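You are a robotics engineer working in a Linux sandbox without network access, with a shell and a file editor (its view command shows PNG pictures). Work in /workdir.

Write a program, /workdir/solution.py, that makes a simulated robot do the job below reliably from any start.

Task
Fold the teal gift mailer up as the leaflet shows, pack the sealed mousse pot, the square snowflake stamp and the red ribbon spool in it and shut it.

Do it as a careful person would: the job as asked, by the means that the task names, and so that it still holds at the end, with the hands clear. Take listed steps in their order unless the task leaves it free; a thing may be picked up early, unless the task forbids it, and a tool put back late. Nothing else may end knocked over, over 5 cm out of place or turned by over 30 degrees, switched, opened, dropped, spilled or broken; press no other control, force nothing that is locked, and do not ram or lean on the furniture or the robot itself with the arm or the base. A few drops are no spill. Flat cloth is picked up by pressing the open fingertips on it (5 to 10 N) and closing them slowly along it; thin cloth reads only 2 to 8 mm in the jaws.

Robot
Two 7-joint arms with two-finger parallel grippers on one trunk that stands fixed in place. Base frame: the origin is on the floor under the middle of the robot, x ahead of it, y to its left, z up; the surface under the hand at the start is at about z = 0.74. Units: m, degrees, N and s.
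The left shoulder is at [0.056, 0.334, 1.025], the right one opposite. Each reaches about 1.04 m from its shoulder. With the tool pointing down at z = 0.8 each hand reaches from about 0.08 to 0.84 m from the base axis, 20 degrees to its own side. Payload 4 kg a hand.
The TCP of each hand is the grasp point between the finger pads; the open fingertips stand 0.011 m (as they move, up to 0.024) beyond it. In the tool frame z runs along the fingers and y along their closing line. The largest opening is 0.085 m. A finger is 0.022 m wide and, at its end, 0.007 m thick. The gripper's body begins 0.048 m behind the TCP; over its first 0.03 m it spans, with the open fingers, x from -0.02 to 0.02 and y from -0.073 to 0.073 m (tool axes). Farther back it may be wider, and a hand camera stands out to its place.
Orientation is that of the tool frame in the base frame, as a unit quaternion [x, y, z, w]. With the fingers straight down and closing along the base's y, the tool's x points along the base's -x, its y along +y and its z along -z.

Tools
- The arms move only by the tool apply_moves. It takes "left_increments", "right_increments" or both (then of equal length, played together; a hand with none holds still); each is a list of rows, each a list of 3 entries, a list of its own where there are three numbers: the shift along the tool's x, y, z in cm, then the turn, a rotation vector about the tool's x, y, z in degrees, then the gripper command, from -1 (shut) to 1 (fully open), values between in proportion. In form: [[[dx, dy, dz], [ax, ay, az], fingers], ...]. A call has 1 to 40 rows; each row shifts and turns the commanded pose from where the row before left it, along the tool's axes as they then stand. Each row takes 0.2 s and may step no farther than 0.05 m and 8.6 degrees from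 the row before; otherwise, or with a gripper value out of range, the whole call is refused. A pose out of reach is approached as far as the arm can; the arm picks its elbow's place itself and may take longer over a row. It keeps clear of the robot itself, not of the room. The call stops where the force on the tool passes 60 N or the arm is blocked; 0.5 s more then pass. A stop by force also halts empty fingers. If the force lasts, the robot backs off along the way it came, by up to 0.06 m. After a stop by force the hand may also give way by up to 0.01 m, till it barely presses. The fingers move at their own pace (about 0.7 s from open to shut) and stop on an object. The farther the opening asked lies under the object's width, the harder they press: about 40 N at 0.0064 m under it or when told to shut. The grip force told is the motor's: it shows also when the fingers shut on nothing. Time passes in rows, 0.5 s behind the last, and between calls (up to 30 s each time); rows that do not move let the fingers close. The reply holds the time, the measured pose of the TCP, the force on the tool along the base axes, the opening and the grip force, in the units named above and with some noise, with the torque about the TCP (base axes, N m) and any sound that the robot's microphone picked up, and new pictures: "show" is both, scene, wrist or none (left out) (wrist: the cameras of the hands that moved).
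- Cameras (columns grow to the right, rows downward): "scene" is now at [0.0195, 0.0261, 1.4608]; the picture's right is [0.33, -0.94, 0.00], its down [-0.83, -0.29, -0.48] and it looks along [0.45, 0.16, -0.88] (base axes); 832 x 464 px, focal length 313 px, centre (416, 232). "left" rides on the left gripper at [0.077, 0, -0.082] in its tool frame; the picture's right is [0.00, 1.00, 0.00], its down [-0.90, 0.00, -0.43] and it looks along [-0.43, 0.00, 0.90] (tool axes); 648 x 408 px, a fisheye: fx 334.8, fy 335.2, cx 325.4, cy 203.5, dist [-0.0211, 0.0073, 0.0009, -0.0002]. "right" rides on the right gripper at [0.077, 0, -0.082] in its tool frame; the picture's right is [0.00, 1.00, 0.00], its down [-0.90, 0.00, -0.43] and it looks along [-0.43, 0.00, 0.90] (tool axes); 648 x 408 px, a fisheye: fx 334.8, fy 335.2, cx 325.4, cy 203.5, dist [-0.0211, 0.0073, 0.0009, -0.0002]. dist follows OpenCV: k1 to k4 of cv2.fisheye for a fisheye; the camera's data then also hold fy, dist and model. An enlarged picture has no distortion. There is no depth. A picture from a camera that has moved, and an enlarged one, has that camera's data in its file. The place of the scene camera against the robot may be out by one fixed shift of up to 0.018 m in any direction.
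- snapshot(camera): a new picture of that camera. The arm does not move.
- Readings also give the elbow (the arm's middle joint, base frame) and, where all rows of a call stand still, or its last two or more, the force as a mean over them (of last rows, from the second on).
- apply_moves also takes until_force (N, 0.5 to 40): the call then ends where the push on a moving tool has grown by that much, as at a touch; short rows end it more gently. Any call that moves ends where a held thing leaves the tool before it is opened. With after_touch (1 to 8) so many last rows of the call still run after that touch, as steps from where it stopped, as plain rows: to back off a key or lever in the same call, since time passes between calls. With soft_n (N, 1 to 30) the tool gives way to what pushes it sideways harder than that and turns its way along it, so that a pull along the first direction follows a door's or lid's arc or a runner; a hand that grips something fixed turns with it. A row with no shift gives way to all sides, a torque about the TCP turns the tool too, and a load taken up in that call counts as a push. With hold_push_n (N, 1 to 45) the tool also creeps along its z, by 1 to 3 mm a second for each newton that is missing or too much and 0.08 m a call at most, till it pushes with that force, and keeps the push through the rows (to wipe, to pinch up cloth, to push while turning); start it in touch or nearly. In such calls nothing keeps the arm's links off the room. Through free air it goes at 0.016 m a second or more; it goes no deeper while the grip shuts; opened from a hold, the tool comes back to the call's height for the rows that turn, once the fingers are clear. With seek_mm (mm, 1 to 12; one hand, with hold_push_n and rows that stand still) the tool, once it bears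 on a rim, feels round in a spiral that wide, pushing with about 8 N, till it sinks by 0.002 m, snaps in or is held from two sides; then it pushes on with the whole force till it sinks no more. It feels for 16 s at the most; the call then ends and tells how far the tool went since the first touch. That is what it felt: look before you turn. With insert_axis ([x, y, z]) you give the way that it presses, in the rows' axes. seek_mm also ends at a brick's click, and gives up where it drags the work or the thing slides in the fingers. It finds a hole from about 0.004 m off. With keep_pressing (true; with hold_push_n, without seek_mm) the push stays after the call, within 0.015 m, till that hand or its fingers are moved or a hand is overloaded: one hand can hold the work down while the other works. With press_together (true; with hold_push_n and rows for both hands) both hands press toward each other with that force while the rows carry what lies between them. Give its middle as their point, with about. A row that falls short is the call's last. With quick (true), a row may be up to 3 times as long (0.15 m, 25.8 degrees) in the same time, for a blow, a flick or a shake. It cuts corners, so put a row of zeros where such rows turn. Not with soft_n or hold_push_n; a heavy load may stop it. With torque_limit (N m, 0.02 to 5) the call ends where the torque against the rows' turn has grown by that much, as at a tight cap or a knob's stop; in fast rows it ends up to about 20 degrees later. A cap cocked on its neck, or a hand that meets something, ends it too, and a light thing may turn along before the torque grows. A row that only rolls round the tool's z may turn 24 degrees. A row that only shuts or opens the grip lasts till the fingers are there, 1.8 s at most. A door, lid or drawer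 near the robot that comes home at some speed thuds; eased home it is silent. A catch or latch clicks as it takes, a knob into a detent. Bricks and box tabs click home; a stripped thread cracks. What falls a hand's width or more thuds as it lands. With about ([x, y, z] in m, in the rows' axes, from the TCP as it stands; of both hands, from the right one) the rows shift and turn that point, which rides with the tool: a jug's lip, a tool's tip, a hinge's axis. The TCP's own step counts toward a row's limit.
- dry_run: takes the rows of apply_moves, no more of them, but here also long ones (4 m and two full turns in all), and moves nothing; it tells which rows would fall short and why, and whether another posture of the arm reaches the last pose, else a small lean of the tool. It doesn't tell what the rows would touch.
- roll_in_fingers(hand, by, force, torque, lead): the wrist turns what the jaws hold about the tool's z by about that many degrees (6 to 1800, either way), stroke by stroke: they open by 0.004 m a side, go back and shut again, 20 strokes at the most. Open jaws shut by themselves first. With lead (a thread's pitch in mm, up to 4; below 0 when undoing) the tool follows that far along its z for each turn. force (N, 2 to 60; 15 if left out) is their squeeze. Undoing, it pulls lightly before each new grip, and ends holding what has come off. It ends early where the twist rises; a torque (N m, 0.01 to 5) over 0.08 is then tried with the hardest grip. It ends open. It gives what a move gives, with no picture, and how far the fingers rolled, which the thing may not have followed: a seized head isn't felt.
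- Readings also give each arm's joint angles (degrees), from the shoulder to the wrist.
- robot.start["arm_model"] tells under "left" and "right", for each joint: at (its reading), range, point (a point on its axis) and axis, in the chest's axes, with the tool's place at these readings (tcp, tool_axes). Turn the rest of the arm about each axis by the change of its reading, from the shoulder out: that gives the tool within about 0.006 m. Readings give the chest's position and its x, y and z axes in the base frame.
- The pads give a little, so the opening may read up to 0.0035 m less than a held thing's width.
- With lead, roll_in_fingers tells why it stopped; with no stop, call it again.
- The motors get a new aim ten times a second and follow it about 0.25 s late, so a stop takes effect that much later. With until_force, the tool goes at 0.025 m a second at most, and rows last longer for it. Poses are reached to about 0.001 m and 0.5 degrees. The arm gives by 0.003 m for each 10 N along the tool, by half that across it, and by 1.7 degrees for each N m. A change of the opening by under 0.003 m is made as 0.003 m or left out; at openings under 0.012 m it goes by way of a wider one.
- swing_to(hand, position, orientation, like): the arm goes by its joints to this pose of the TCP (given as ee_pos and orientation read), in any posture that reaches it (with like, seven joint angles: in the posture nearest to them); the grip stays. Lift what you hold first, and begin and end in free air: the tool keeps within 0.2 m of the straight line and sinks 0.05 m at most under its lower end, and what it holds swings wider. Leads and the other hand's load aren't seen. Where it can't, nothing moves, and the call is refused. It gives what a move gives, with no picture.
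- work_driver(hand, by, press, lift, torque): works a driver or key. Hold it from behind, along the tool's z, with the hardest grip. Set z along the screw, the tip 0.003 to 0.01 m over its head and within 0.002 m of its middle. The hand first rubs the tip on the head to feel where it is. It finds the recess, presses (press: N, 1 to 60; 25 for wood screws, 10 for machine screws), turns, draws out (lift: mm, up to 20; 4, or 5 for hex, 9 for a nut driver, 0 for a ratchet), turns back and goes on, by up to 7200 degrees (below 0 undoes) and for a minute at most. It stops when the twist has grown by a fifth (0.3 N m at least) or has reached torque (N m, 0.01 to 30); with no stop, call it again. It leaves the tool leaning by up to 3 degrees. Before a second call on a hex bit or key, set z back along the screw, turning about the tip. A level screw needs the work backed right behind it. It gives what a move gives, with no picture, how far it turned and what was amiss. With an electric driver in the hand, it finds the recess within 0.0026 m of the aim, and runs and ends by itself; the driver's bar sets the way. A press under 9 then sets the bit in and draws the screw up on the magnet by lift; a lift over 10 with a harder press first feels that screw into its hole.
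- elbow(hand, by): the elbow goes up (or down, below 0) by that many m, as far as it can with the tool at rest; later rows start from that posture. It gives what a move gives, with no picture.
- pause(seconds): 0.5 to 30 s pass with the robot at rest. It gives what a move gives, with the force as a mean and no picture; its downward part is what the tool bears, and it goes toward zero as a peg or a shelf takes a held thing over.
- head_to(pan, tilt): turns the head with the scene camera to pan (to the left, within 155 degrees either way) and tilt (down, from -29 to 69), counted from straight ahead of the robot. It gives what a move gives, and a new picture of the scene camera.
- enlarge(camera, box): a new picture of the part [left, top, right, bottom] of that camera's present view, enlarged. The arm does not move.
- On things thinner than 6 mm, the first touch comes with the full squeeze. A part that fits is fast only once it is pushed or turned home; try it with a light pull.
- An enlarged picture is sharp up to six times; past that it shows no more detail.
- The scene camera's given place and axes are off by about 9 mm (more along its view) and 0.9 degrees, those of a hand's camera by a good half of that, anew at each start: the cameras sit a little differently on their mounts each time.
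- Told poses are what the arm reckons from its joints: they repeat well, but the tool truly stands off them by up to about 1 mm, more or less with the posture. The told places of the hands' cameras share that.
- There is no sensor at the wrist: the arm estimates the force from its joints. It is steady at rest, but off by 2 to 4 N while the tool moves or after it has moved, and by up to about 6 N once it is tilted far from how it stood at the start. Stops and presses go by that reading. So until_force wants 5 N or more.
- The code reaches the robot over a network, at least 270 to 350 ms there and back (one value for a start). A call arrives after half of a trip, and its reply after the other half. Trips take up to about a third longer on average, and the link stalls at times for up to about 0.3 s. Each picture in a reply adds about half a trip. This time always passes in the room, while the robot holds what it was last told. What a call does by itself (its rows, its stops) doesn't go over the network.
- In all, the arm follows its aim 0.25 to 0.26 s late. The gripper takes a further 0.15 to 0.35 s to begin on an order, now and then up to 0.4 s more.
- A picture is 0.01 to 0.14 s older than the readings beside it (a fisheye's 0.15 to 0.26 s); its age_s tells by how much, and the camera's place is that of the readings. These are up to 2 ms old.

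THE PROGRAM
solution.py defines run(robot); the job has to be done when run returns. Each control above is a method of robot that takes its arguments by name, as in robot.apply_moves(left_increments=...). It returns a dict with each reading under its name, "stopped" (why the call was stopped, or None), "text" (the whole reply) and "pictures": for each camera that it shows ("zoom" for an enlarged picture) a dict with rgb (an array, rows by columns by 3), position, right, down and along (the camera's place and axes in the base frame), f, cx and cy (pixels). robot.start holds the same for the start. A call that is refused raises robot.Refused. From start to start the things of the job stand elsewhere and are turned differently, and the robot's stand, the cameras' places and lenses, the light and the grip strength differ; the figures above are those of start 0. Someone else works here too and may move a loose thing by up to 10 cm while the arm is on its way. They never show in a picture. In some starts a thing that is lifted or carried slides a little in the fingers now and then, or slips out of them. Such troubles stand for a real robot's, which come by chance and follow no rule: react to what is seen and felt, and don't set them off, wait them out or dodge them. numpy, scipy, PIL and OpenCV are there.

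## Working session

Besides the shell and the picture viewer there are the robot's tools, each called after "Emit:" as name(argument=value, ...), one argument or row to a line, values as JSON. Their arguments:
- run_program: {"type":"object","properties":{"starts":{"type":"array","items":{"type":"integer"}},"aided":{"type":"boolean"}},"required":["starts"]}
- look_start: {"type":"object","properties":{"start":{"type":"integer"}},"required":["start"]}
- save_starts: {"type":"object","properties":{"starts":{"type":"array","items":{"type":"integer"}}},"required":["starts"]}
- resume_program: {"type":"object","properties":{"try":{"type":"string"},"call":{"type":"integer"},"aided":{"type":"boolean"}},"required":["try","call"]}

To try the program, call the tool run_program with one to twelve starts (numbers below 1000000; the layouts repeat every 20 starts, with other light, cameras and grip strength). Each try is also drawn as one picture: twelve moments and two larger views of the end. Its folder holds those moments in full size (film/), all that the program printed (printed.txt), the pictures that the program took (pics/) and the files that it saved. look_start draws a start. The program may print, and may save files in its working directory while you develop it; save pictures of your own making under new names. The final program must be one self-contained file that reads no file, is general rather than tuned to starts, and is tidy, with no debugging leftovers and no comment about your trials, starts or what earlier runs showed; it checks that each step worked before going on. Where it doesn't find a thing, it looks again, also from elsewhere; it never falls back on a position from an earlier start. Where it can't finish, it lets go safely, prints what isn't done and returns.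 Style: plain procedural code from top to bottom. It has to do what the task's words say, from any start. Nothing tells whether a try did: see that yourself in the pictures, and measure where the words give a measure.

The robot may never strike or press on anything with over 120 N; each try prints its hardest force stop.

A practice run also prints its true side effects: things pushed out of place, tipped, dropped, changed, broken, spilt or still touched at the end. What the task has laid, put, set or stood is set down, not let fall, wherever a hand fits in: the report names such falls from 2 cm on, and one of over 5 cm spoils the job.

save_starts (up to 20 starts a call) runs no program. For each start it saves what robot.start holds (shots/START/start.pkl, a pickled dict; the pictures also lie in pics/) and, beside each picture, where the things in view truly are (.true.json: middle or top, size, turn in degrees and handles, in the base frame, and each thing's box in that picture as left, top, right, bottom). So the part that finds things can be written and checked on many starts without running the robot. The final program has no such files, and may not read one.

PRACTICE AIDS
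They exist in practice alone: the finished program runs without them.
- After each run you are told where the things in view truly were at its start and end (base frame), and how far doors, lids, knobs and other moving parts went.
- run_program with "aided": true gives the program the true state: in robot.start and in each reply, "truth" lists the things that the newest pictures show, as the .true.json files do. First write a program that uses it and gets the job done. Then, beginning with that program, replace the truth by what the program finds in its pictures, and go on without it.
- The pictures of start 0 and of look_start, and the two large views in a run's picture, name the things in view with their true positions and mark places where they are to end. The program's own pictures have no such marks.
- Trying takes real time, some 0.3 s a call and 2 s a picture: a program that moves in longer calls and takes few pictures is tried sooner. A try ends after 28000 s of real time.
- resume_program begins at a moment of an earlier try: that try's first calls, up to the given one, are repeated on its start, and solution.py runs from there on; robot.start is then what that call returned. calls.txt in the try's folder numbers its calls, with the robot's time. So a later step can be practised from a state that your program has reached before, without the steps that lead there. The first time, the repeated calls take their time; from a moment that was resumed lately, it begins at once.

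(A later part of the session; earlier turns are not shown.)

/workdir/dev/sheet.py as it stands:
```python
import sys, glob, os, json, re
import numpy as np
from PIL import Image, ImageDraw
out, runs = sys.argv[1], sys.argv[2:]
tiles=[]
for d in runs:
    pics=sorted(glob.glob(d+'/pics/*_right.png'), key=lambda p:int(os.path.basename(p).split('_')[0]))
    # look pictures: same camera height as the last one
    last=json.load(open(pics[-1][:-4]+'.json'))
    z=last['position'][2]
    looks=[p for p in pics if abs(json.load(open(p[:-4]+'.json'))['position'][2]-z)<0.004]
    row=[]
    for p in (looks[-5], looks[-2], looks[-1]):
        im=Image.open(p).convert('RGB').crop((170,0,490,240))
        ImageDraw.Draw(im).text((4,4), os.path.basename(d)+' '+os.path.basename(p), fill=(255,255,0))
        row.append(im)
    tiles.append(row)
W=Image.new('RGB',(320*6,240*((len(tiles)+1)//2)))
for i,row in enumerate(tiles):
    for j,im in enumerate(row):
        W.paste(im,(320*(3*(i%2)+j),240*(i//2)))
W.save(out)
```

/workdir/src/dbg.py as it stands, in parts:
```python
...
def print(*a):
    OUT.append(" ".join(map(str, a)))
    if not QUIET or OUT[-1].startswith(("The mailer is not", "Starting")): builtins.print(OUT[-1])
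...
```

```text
truly, at the start (base frame, m): teal gift mailer middle [0.398, 0.166, 0.741], turned -51.0 degrees; sealed mousse pot middle [0.337, -0.079, 0.752], turned -86.0 degrees; teal gift mailer inside top [0.401, 0.169, 0.743], turned -51.0 degrees; square snowflake stamp middle [0.409, -0.092, 0.752], turned -59.0 degrees; red ribbon spool middle [0.493, -0.096, 0.751], turned -105.0 degrees; teal gift mailer lid middle [0.531, 0.272, 0.741], turned to -0.0 degrees (shut 90.0, open 0.0); teal gift mailer tuck flap middle [0.593, 0.322, 0.741], turned to -0.0 degrees (shut 90.0, open 0.0); teal gift mailer right lid wing middle [0.596, 0.192, 0.741], turned to 0.0 degrees (shut 90.0, open 0.0); teal gift mailer left lid wing middle [0.467, 0.353, 0.741], turned to 0.0 degrees (shut 90.0, open 0.0); teal gift mailer back wall middle [0.465, 0.22, 0.741], turned to -0.0 degrees (shut 90.0, open 0.0); teal gift mailer right back ear middle [0.535, 0.129, 0.741], turned to 0.0 degrees (shut 90.0, open 0.0); teal gift mailer left back ear middle [0.392, 0.309, 0.741], turned to 0.0 degrees (shut 90.0, open 0.0); mailer leaflet middle [0.83, 0.18, 0.873], turned -90.0 degrees; teal gift mailer right outer wall middle [0.474, 0.071, 0.741], turned to -0.0 degrees (shut 90.0, open 0.0); teal gift mailer left outer wall middle [0.322, 0.262, 0.741], turned to -0.0 degrees (shut 90.0, open 0.0); teal gift mailer right wall top middle [0.495, 0.045, 0.741], turned to 0.0 degrees (shut 90.0, open 0.0)
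truly, at the end (base frame, m): teal gift mailer left wall top middle [0.529, 0.24, 0.8], turned to 81.0 degrees (shut 90.0, open 0.0); teal gift mailer right wall top middle [0.529, 0.06, 0.8], turned to 84.5 degrees (shut 90.0, open 0.0); teal gift mailer left lid wing middle [0.529, 0.232, 0.776], turned to 89.7 degrees (shut 90.0, open 0.0); teal gift mailer right lid wing middle [0.529, 0.068, 0.776], turned to 89.0 degrees (shut 90.0, open 0.0); teal gift mailer left outer wall middle [0.529, 0.244, 0.771], turned to 89.6 degrees (shut 90.0, open 0.0); teal gift mailer right outer wall middle [0.529, 0.057, 0.771], turned to 89.5 degrees (shut 90.0, open 0.0); teal gift mailer left inner wall middle [0.529, 0.237, 0.772], turned to 98.2 degrees (shut 90.0, open 0.0); teal gift mailer right inner wall middle [0.529, 0.064, 0.772], turned to 94.8 degrees (shut 90.0, open 0.0); teal gift mailer lid middle [0.529, 0.15, 0.797], turned to 91.2 degrees (shut 90.0, open 0.0); teal gift mailer back wall middle [0.585, 0.15, 0.771], turned to 91.2 degrees (shut 90.0, open 0.0); teal gift mailer front wall middle [0.472, 0.15, 0.77], turned to 89.3 degrees (shut 90.0, open 0.0); mailer leaflet middle [0.83, 0.18, 0.873], turned -90.0 degrees; snowflake t-shirt middle [0.583, 0.679, 0.772], its own corners (two of the hem, then the upper outer ends) [[0.504, 0.675, 0.741], [0.576, 0.683, 0.741], [0.632, 0.581, 0.741], [0.528, 0.756, 0.741]], the middle of its top edge [0.667, 0.656, 0.745], 20% lying open
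truly, parts that move: teal gift mailer lid turns from 90 (shut) to 0 (open) degrees: -0 at the start, -5.1 to 91.3 on the way, 91.2 at the end; teal gift mailer tuck flap turns from 90 (shut) to 0 (open) degrees: -0 at the start, -0 to 135.1 on the way, 88.3 at the end; teal gift mailer right lid wing turns from 90 (shut) to 0 (open) degrees: 0 at the start, 0 to 148 on the way, 89 at the end; teal gift mailer left lid wing turns from 90 (shut) to 0 (open) degrees: 0 at the start, 0 to 154.5 on the way, 89.7 at the end; teal gift mailer back wall turns from 90 (shut) to 0 (open) degrees: -0 at the start, -0 to 92.1 on the way, 91.2 at the end; teal gift mailer right back ear turns from 90 (shut) to 0 (open) degrees: 0 at the start, -4.7 to 154.3 on the way, 89.5 at the end; teal gift mailer left back ear turns from 90 (shut) to 0 (open) degrees: 0 at the start, -1 to 156.5 on the way, 89.5 at the end; teal gift mailer right outer wall turns from 90 (shut) to 0 (open) degrees: -0 at the start, -0 to 90.4 on the way, 89.5 at the end

start 43: the program ran to its end; ended at 718 s after 327 calls; force stops 0; side effects: none; picture: runs/063_start43/film.png
truly, at the start (base frame, m): teal gift mailer middle [0.549, 0.066, 0.741], turned 54.0 degrees; sealed mousse pot middle [0.375, -0.148, 0.752], turned -101.0 degrees; teal gift mailer inside top [0.546, 0.068, 0.743], turned 54.0 degrees; square snowflake stamp middle [0.524, -0.18, 0.752], turned -70.0 degrees; red ribbon spool middle [0.617, -0.166, 0.751], turned -97.0 degrees; teal gift mailer back wall middle [0.48, 0.116, 0.741], turned to -0.0 degrees (shut 90.0, open 0.0); teal gift mailer right back ear middle [0.549, 0.208, 0.741], turned to 0.0 degrees (shut 90.0, open 0.0); teal gift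 mailer right outer wall middle [0.621, 0.165, 0.741], turned to -0.0 degrees (shut 90.0, open 0.0); teal gift mailer lid middle [0.412, 0.165, 0.741], turned to -0.0 degrees (shut 90.0, open 0.0); teal gift mailer front wall middle [0.619, 0.016, 0.741], turned to 0.0 degrees (shut 90.0, open 0.0); teal gift mailer right wall top middle [0.64, 0.191, 0.741], turned to 0.0 degrees (shut 90.0, open 0.0); teal gift mailer right lid wing middle [0.472, 0.249, 0.741], turned to 0.0 degrees (shut 90.0, open 0.0); teal gift mailer left back ear middle [0.414, 0.022, 0.741], turned to 0.0 degrees (shut 90.0, open 0.0); teal gift mailer right front ear middle [0.685, 0.109, 0.741], turned to -0.0 degrees (shut 90.0, open 0.0); teal gift mailer left outer wall middle [0.478, -0.034, 0.741], turned to -0.0 degrees (shut 90.0, open 0.0); teal gift mailer right inner wall middle [0.659, 0.217, 0.741], turned to 0.0 degrees (shut 90.0, open 0.0)
truly, at the end (base frame, m): teal gift mailer right wall top middle [0.541, 0.046, 0.8], turned to 89.1 degrees (shut 90.0, open 0.0); teal gift mailer left wall top middle [0.536, 0.227, 0.8], turned to 81.5 degrees (shut 90.0, open 0.0); teal gift mailer right lid wing middle [0.541, 0.054, 0.776], turned to 88.9 degrees (shut 90.0, open 0.0); teal gift mailer right outer wall middle [0.541, 0.043, 0.771], turned to 89.5 degrees (shut 90.0, open 0.0); teal gift mailer left lid wing middle [0.537, 0.219, 0.776], turned to 89.7 degrees (shut 90.0, open 0.0); teal gift mailer right inner wall middle [0.541, 0.05, 0.771], turned to 90.2 degrees (shut 90.0, open 0.0); teal gift mailer left outer wall middle [0.536, 0.23, 0.771], turned to 89.6 degrees (shut 90.0, open 0.0); teal gift mailer left inner wall middle [0.537, 0.223, 0.772], turned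 to 97.7 degrees (shut 90.0, open 0.0); teal gift mailer lid middle [0.539, 0.137, 0.797], turned to 91.2 degrees (shut 90.0, open 0.0); teal gift mailer back wall middle [0.595, 0.138, 0.771], turned to 91.2 degrees (shut 90.0, open 0.0); teal gift mailer front wall middle [0.482, 0.135, 0.77], turned to 89.3 degrees (shut 90.0, open 0.0); snowflake t-shirt middle [0.683, 0.63, 0.772], its own corners (two of the hem, then the upper outer ends) [[0.604, 0.625, 0.741], [0.676, 0.633, 0.741], [0.732, 0.531, 0.741], [0.628, 0.706, 0.741]], the middle of its top edge [0.767, 0.607, 0.745], 20% lying open; mailer leaflet middle [0.93, 0.13, 0.873], turned -90.0 degrees
truly, parts that move: teal gift mailer back wall turns from 90 (shut) to 0 (open) degrees: -0 at the start, -0 to 91.8 on the way, 91.2 at the end; teal gift mailer right back ear turns from 90 (shut) to 0 (open) degrees: 0 at the start, -4.9 to 155.9 on the way, 89.5 at the end; teal gift mailer right outer wall turns from 90 (shut) to 0 (open) degrees: -0 at the start, -0 to 90.4 on the way, 89.5 at the end; teal gift mailer lid turns from 90 (shut) to 0 (open) degrees: -0 at the start, -4.8 to 91.2 on the way, 91.2 at the end; teal gift mailer front wall turns from 90 (shut) to 0 (open) degrees: 0 at the start, 0 to 138.6 on the way, 89.3 at the end; teal gift mailer right wall top turns from 90 (shut) to 0 (open) degrees: 0 at the start, 0 to 91.7 on the way, 89.1 at the end; teal gift mailer right lid wing turns from 90 (shut) to 0 (open) degrees: 0 at the start, 0 to 149.5 on the way, 88.9 at the end; teal gift mailer left back ear turns from 90 (shut) to 0 (open) degrees: 0 at the start, -1 to 157.8 on the way, 89.5 at the end

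start 49: the program ran to its end; ended at 690 s after 317 calls; force stops 0; side effects: none; picture: runs/063_start49/film.png
truly, at the start (base frame, m): teal gift mailer middle [0.539, 0.168, 0.741], turned -63.0 degrees; sealed mousse pot middle [0.478, -0.111, 0.752], turned -73.0 degrees; teal gift mailer inside top [0.542, 0.169, 0.743], turned -63.0 degrees; square snowflake stamp middle [0.556, -0.085, 0.752], turned -96.0 degrees; red ribbon spool middle [0.67, -0.139, 0.751], turned -89.0 degrees; teal gift mailer left outer wall middle [0.483, 0.277, 0.741], turned to -0.0 degrees (shut 90.0, open 0.0); teal gift mailer left wall top middle [0.468, 0.305, 0.741], turned to 0.0 degrees (shut 90.0, open 0.0); teal gift mailer left front ear middle [0.411, 0.231, 0.741], turned to -0.0 degrees (shut 90.0, open 0.0); teal gift mailer left inner wall middle [0.454, 0.334, 0.741], turned to 0.0 degrees (shut 90.0, open 0.0); teal gift mailer left back ear middle [0.561, 0.308, 0.741], turned to 0.0 degrees (shut 90.0, open 0.0); teal gift mailer front wall middle [0.463, 0.129, 0.741], turned to 0.0 degrees (shut 90.0, open 0.0); teal gift mailer back wall middle [0.615, 0.207, 0.741], turned to -0.0 degrees (shut 90.0, open 0.0); teal gift mailer left lid wing middle [0.643, 0.337, 0.741], turned to 0.0 degrees (shut 90.0, open 0.0); teal gift mailer lid middle [0.689, 0.245, 0.741], turned to -0.0 degrees (shut 90.0, open 0.0); teal gift mailer right outer wall middle [0.594, 0.058, 0.741], turned to -0.0 degrees (shut 90.0, open 0.0); teal gift mailer right front ear middle [0.516, 0.027, 0.741], turned to -0.0 degrees (shut 90.0, open 0.0)
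truly, at the end (base frame, m): teal gift mailer left wall top middle [0.538, 0.237, 0.8], turned to 80.5 degrees (shut 90.0, open 0.0); teal gift mailer right wall top middle [0.538, 0.057, 0.8], turned to 84.2 degrees (shut 90.0, open 0.0); teal gift mailer left lid wing middle [0.539, 0.229, 0.776], turned to 89.7 degrees (shut 90.0, open 0.0); teal gift mailer right lid wing middle [0.539, 0.065, 0.776], turned to 89.0 degrees (shut 90.0, open 0.0); teal gift mailer left outer wall middle [0.538, 0.241, 0.771], turned to 89.6 degrees (shut 90.0, open 0.0); teal gift mailer right outer wall middle [0.538, 0.053, 0.771], turned to 89.5 degrees (shut 90.0, open 0.0); teal gift mailer left inner wall middle [0.538, 0.233, 0.772], turned to 98.7 degrees (shut 90.0, open 0.0); teal gift mailer right inner wall middle [0.538, 0.061, 0.772], turned to 95.1 degrees (shut 90.0, open 0.0); teal gift mailer lid middle [0.539, 0.147, 0.797], turned to 91.3 degrees (shut 90.0, open 0.0); teal gift mailer back wall middle [0.594, 0.147, 0.771], turned to 91.1 degrees (shut 90.0, open 0.0); teal gift mailer front wall middle [0.481, 0.147, 0.77], turned to 89.3 degrees (shut 90.0, open 0.0)
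truly, parts that move: teal gift mailer left outer wall turns from 90 (shut) to 0 (open) degrees: -0 at the start, -0 to 89.7 on the way, 89.6 at the end; teal gift mailer left wall top turns from 90 (shut) to 0 (open) degrees: 0 at the start, 0 to 98.3 on the way, 80.5 at the end; teal gift mailer left front ear turns from 90 (shut) to 0 (open) degrees: -0 at the start, -6.1 to 162.9 on the way, 89.5 at the end; teal gift mailer left inner wall turns from 90 (shut) to 0 (open) degrees: 0 at the start, 0 to 102.5 on the way, 98.7 at the end; teal gift mailer left back ear turns from 90 (shut) to 0 (open) degrees: 0 at the start, -1.1 to 158 on the way, 89.5 at the end; teal gift mailer front wall turns from 90 (shut) to 0 (open) degrees: 0 at the start, 0 to 137.7 on the way, 89.3 at the end; teal gift mailer back wall turns from 90 (shut) to 0 (open) degrees: -0 at the start, -0 to 91.5 on the way, 91.1 at the end; teal gift mailer left lid wing turns from 90 (shut) to 0 (open) degrees: 0 at the start, 0 to 154.5 on the way, 89.7 at the end

start 54: the program ran to its end; ended at 738 s after 355 calls; force stops 0; side effects: none; picture: runs/063_start54/film.png
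truly, at the start (base frame, m): teal gift mailer middle [0.602, 0.146, 0.741], turned 7.0 degrees; sealed mousse pot middle [0.437, -0.157, 0.752], turned -85.0 degrees; teal gift mailer inside top [0.601, 0.15, 0.743], turned 7.0 degrees; square snowflake stamp middle [0.551, -0.127, 0.752], turned -81.0 degrees; red ribbon spool middle [0.651, -0.16, 0.751], turned -94.0 degrees; teal gift mailer left back ear middle [0.477, 0.215, 0.741], turned to 0.0 degrees (shut 90.0, open 0.0); teal gift mailer left lid wing middle [0.478, 0.302, 0.741], turned to 0.0 degrees (shut 90.0, open 0.0); teal gift mailer back wall middle [0.591, 0.231, 0.741], turned to -0.0 degrees (shut 90.0, open 0.0); teal gift mailer left outer wall middle [0.48, 0.13, 0.741], turned to -0.0 degrees (shut 90.0, open 0.0); teal gift mailer left wall top middle [0.448, 0.126, 0.741], turned to 0.0 degrees (shut 90.0, open 0.0); teal gift mailer lid middle [0.58, 0.314, 0.741], turned to -0.0 degrees (shut 90.0, open 0.0); teal gift mailer left inner wall middle [0.417, 0.122, 0.741], turned to 0.0 degrees (shut 90.0, open 0.0); teal gift mailer tuck flap middle [0.57, 0.394, 0.741], turned to -0.0 degrees (shut 90.0, open 0.0); teal gift mailer left front ear middle [0.498, 0.048, 0.741], turned to -0.0 degrees (shut 90.0, open 0.0); teal gift mailer right lid wing middle [0.683, 0.328, 0.741], turned to 0.0 degrees (shut 90.0, open 0.0); teal gift mailer front wall middle [0.613, 0.061, 0.741], turned to 0.0 degrees (shut 90.0, open 0.0)
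truly, at the end (base frame, m): teal gift mailer left wall top middle [0.55, 0.254, 0.8], turned to 81.0 degrees (shut 90.0, open 0.0); teal gift mailer right wall top middle [0.536, 0.074, 0.8], turned to 80.4 degrees (shut 90.0, open 0.0); teal gift mailer left lid wing middle [0.549, 0.246, 0.776], turned to 89.2 degrees (shut 90.0, open 0.0); teal gift mailer left outer wall middle [0.55, 0.258, 0.771], turned to 89.6 degrees (shut 90.0, open 0.0); teal gift mailer right lid wing middle [0.537, 0.082, 0.776], turned to 89.0 degrees (shut 90.0, open 0.0); teal gift mailer left inner wall middle [0.549, 0.25, 0.772], turned to 98.2 degrees (shut 90.0, open 0.0); teal gift mailer right outer wall middle [0.536, 0.071, 0.771], turned to 89.6 degrees (shut 90.0, open 0.0); teal gift mailer right inner wall middle [0.537, 0.078, 0.772], turned to 98.8 degrees (shut 90.0, open 0.0); teal gift mailer lid middle [0.543, 0.164, 0.797], turned to 91.3 degrees (shut 90.0, open 0.0); teal gift mailer back wall middle [0.599, 0.16, 0.771], turned to 91.1 degrees (shut 90.0, open 0.0); teal gift mailer front wall middle [0.486, 0.168, 0.77], turned to 89.3 degrees (shut 90.0, open 0.0); snowflake t-shirt middle [0.733, 0.63, 0.772], its own corners (two of the hem, then the upper outer ends) [[0.654, 0.625, 0.741], [0.726, 0.633, 0.741], [0.782, 0.531, 0.741], [0.678, 0.706, 0.741]], the middle of its top edge [0.817, 0.607, 0.745], 20% lying open
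truly, parts that move: teal gift mailer left back ear turns from 90 (shut) to 0 (open) degrees: 0 at the start, -1 to 156.6 on the way, 89.5 at the end; teal gift mailer left lid wing turns from 90 (shut) to 0 (open) degrees: 0 at the start, -0.1 to 154.8 on the way, 89.2 at the end; teal gift mailer back wall turns from 90 (shut) to 0 (open) degrees: -0 at the start, -0 to 92 on the way, 91.1 at the end; teal gift mailer left outer wall turns from 90 (shut) to 0 (open) degrees: -0 at the start, -0 to 90.4 on the way, 89.6 at the end; teal gift mailer left wall top turns from 90 (shut) to 0 (open) degrees: 0 at the start, 0 to 99.3 on the way, 81 at the end; teal gift mailer lid turns from 90 (shut) to 0 (open) degrees: -0 at the start, -5.2 to 91.3 on the way, 91.3 at the end; teal gift mailer left inner wall turns from 90 (shut) to 0 (open) degrees: 0 at the start, 0 to 108.1 on the way, 98.2 at the end; teal gift mailer tuck flap turns from 90 (shut) to 0 (open) degrees: -0 at the start, -0 to 129.3 on the way, 88.2 at the end
Starting anew on packing the mousse pot: stopped in row 2 (right hand): the held thing left the tool; the commanded pose is now the measured one
Starting anew on packing the mousse pot: stopped in row 2 (right hand): the held thing left the tool; the commanded pose is now the measured one
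```

```bash
cd /workdir; cmp solution.py runs/063_start21/solution.py && echo same; for d in runs/063_*; do echo "$d: $(cut -c1-60 $d/printed.txt | tr '\n' '|')"; done; python3 dev/sheet.py /tmp/sheet063.png runs/063_*
```

```text
same
runs/063_start21: 
runs/063_start24: 
runs/063_start25: 
runs/063_start26: Starting anew on packing the mousse pot: stopped in row 5 (r|
runs/063_start29: Starting anew on packing the mousse pot: stopped in row 2 (r|
runs/063_start30: 
runs/063_start35: 
runs/063_start38: 
runs/063_start42: 
runs/063_start43: 
runs/063_start49: 
runs/063_start54: Starting anew on packing the mousse pot: stopped in row 2 (r|Starting anew on packing the mousse pot: stopped in row 2 (r|
```

View /tmp/sheet063.png

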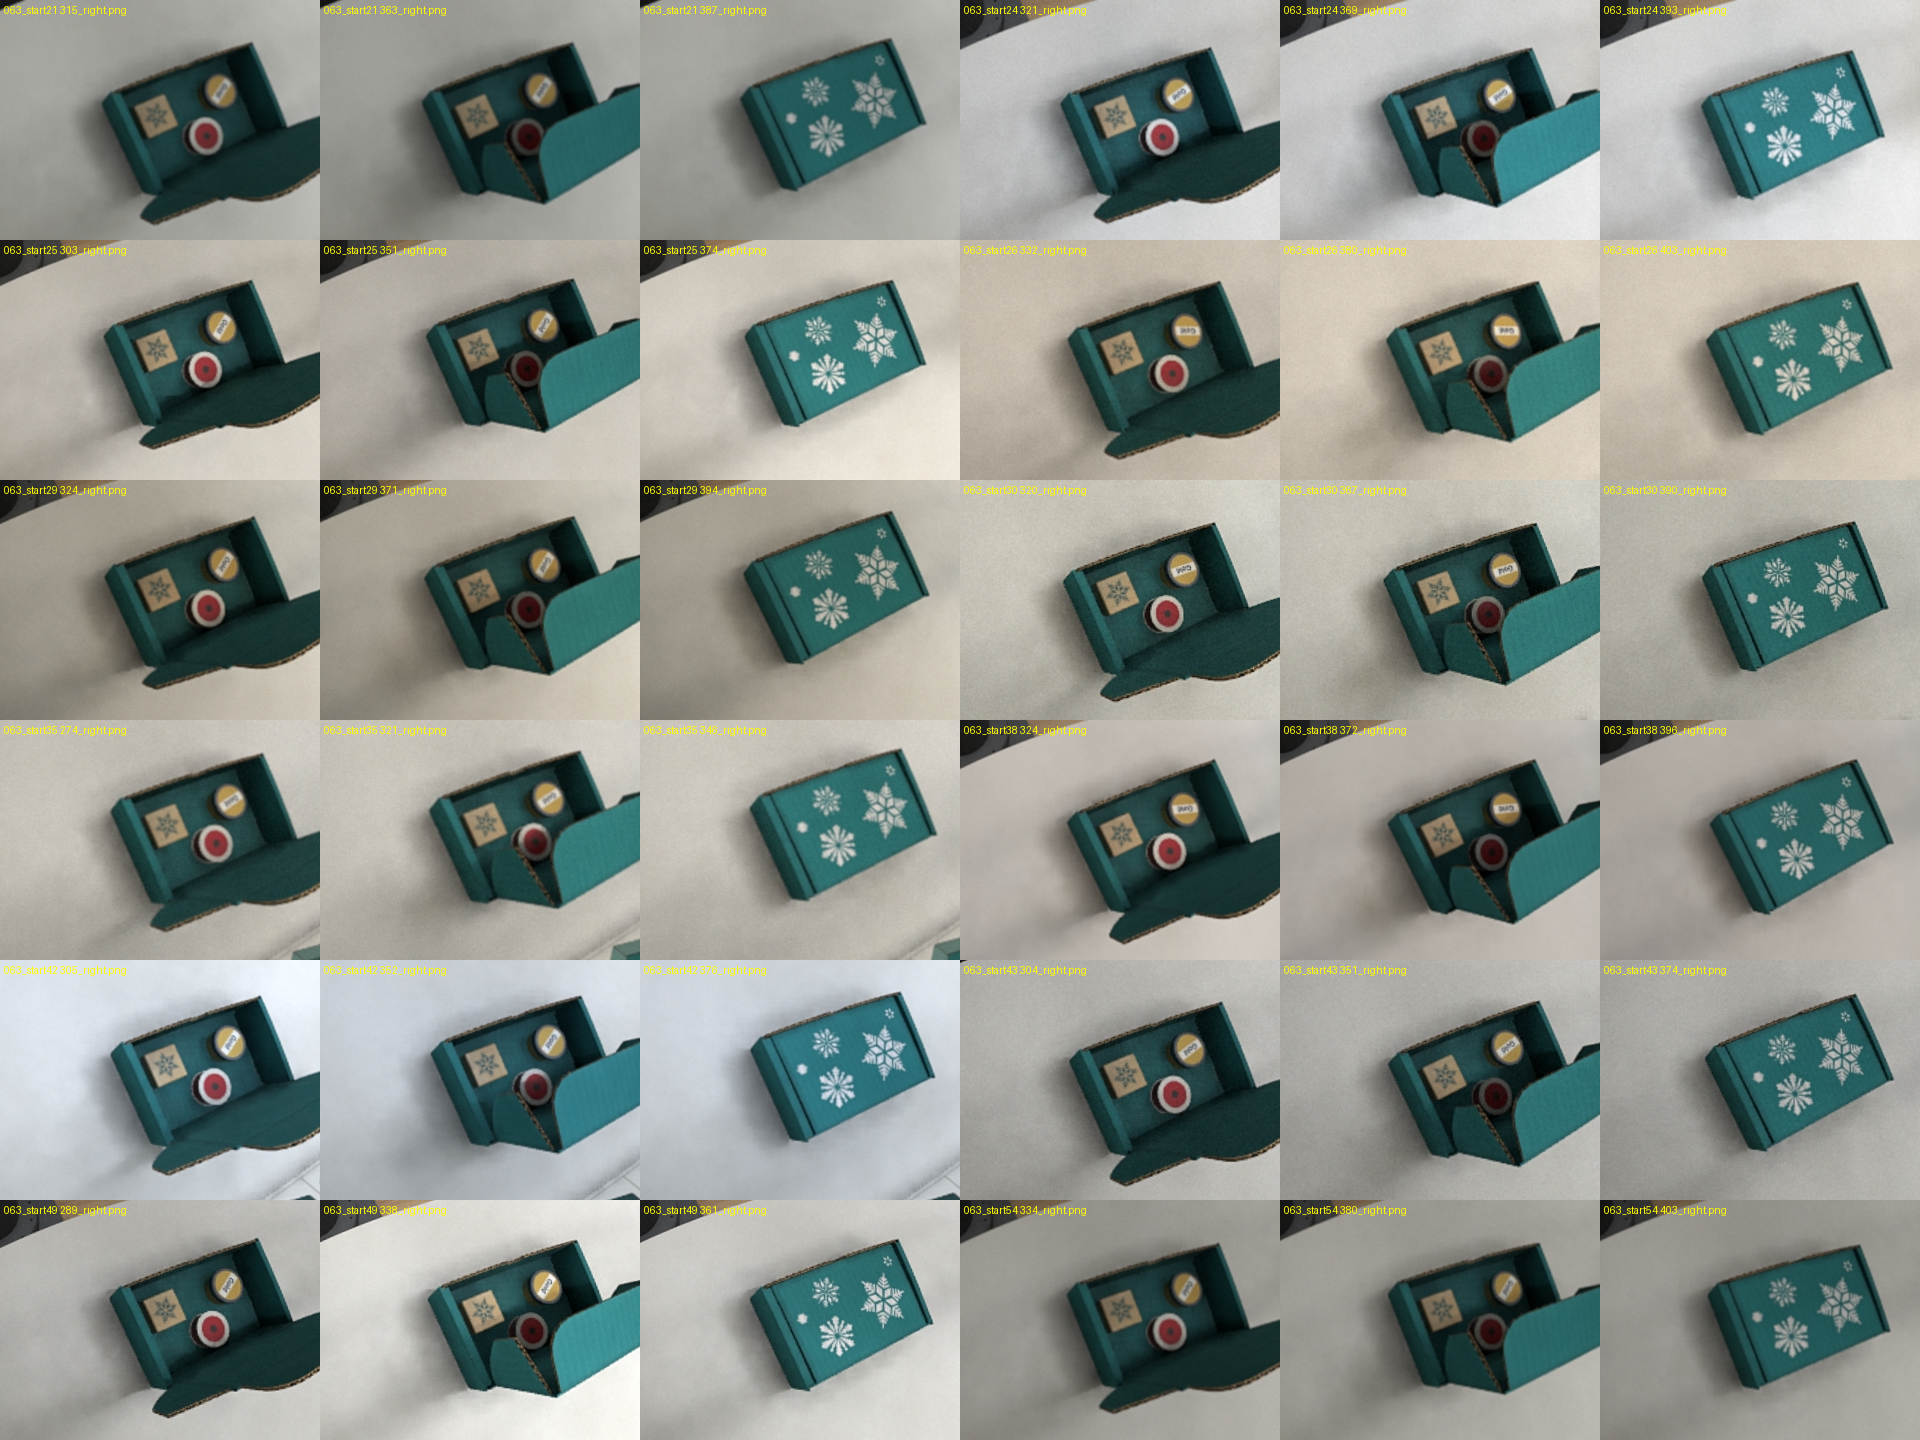

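```bash
cd /workdir && cmp solution.py runs/063_start54/solution.py && python3 -c "import solution; print('imports ok')" && echo "file access / aids / trial remarks:" && grep -nEi "open\(|pickle|np\.load|imread|truth|cheat|debug|todo|#.*(try [0-9]|start [0-9]|earlier run)" solution.py; echo "prints:"; grep -n "print(" solution.py
```

```text
imports ok
file access / aids / trial remarks:
prints:
532:def footprint(state, origin, shape):
544:        shape = footprint(state, vec(-320, -320), (129, 129))
554:    blank = cv2.dilate(footprint(box, GRID[0, 0], GRID.shape[:2]), disc(3)) > 0
1365:            print(f"Starting anew on {what}: {reason}")
1427:        print(f"The mailer is not packed and shut. Stopped at: {reason}")
```

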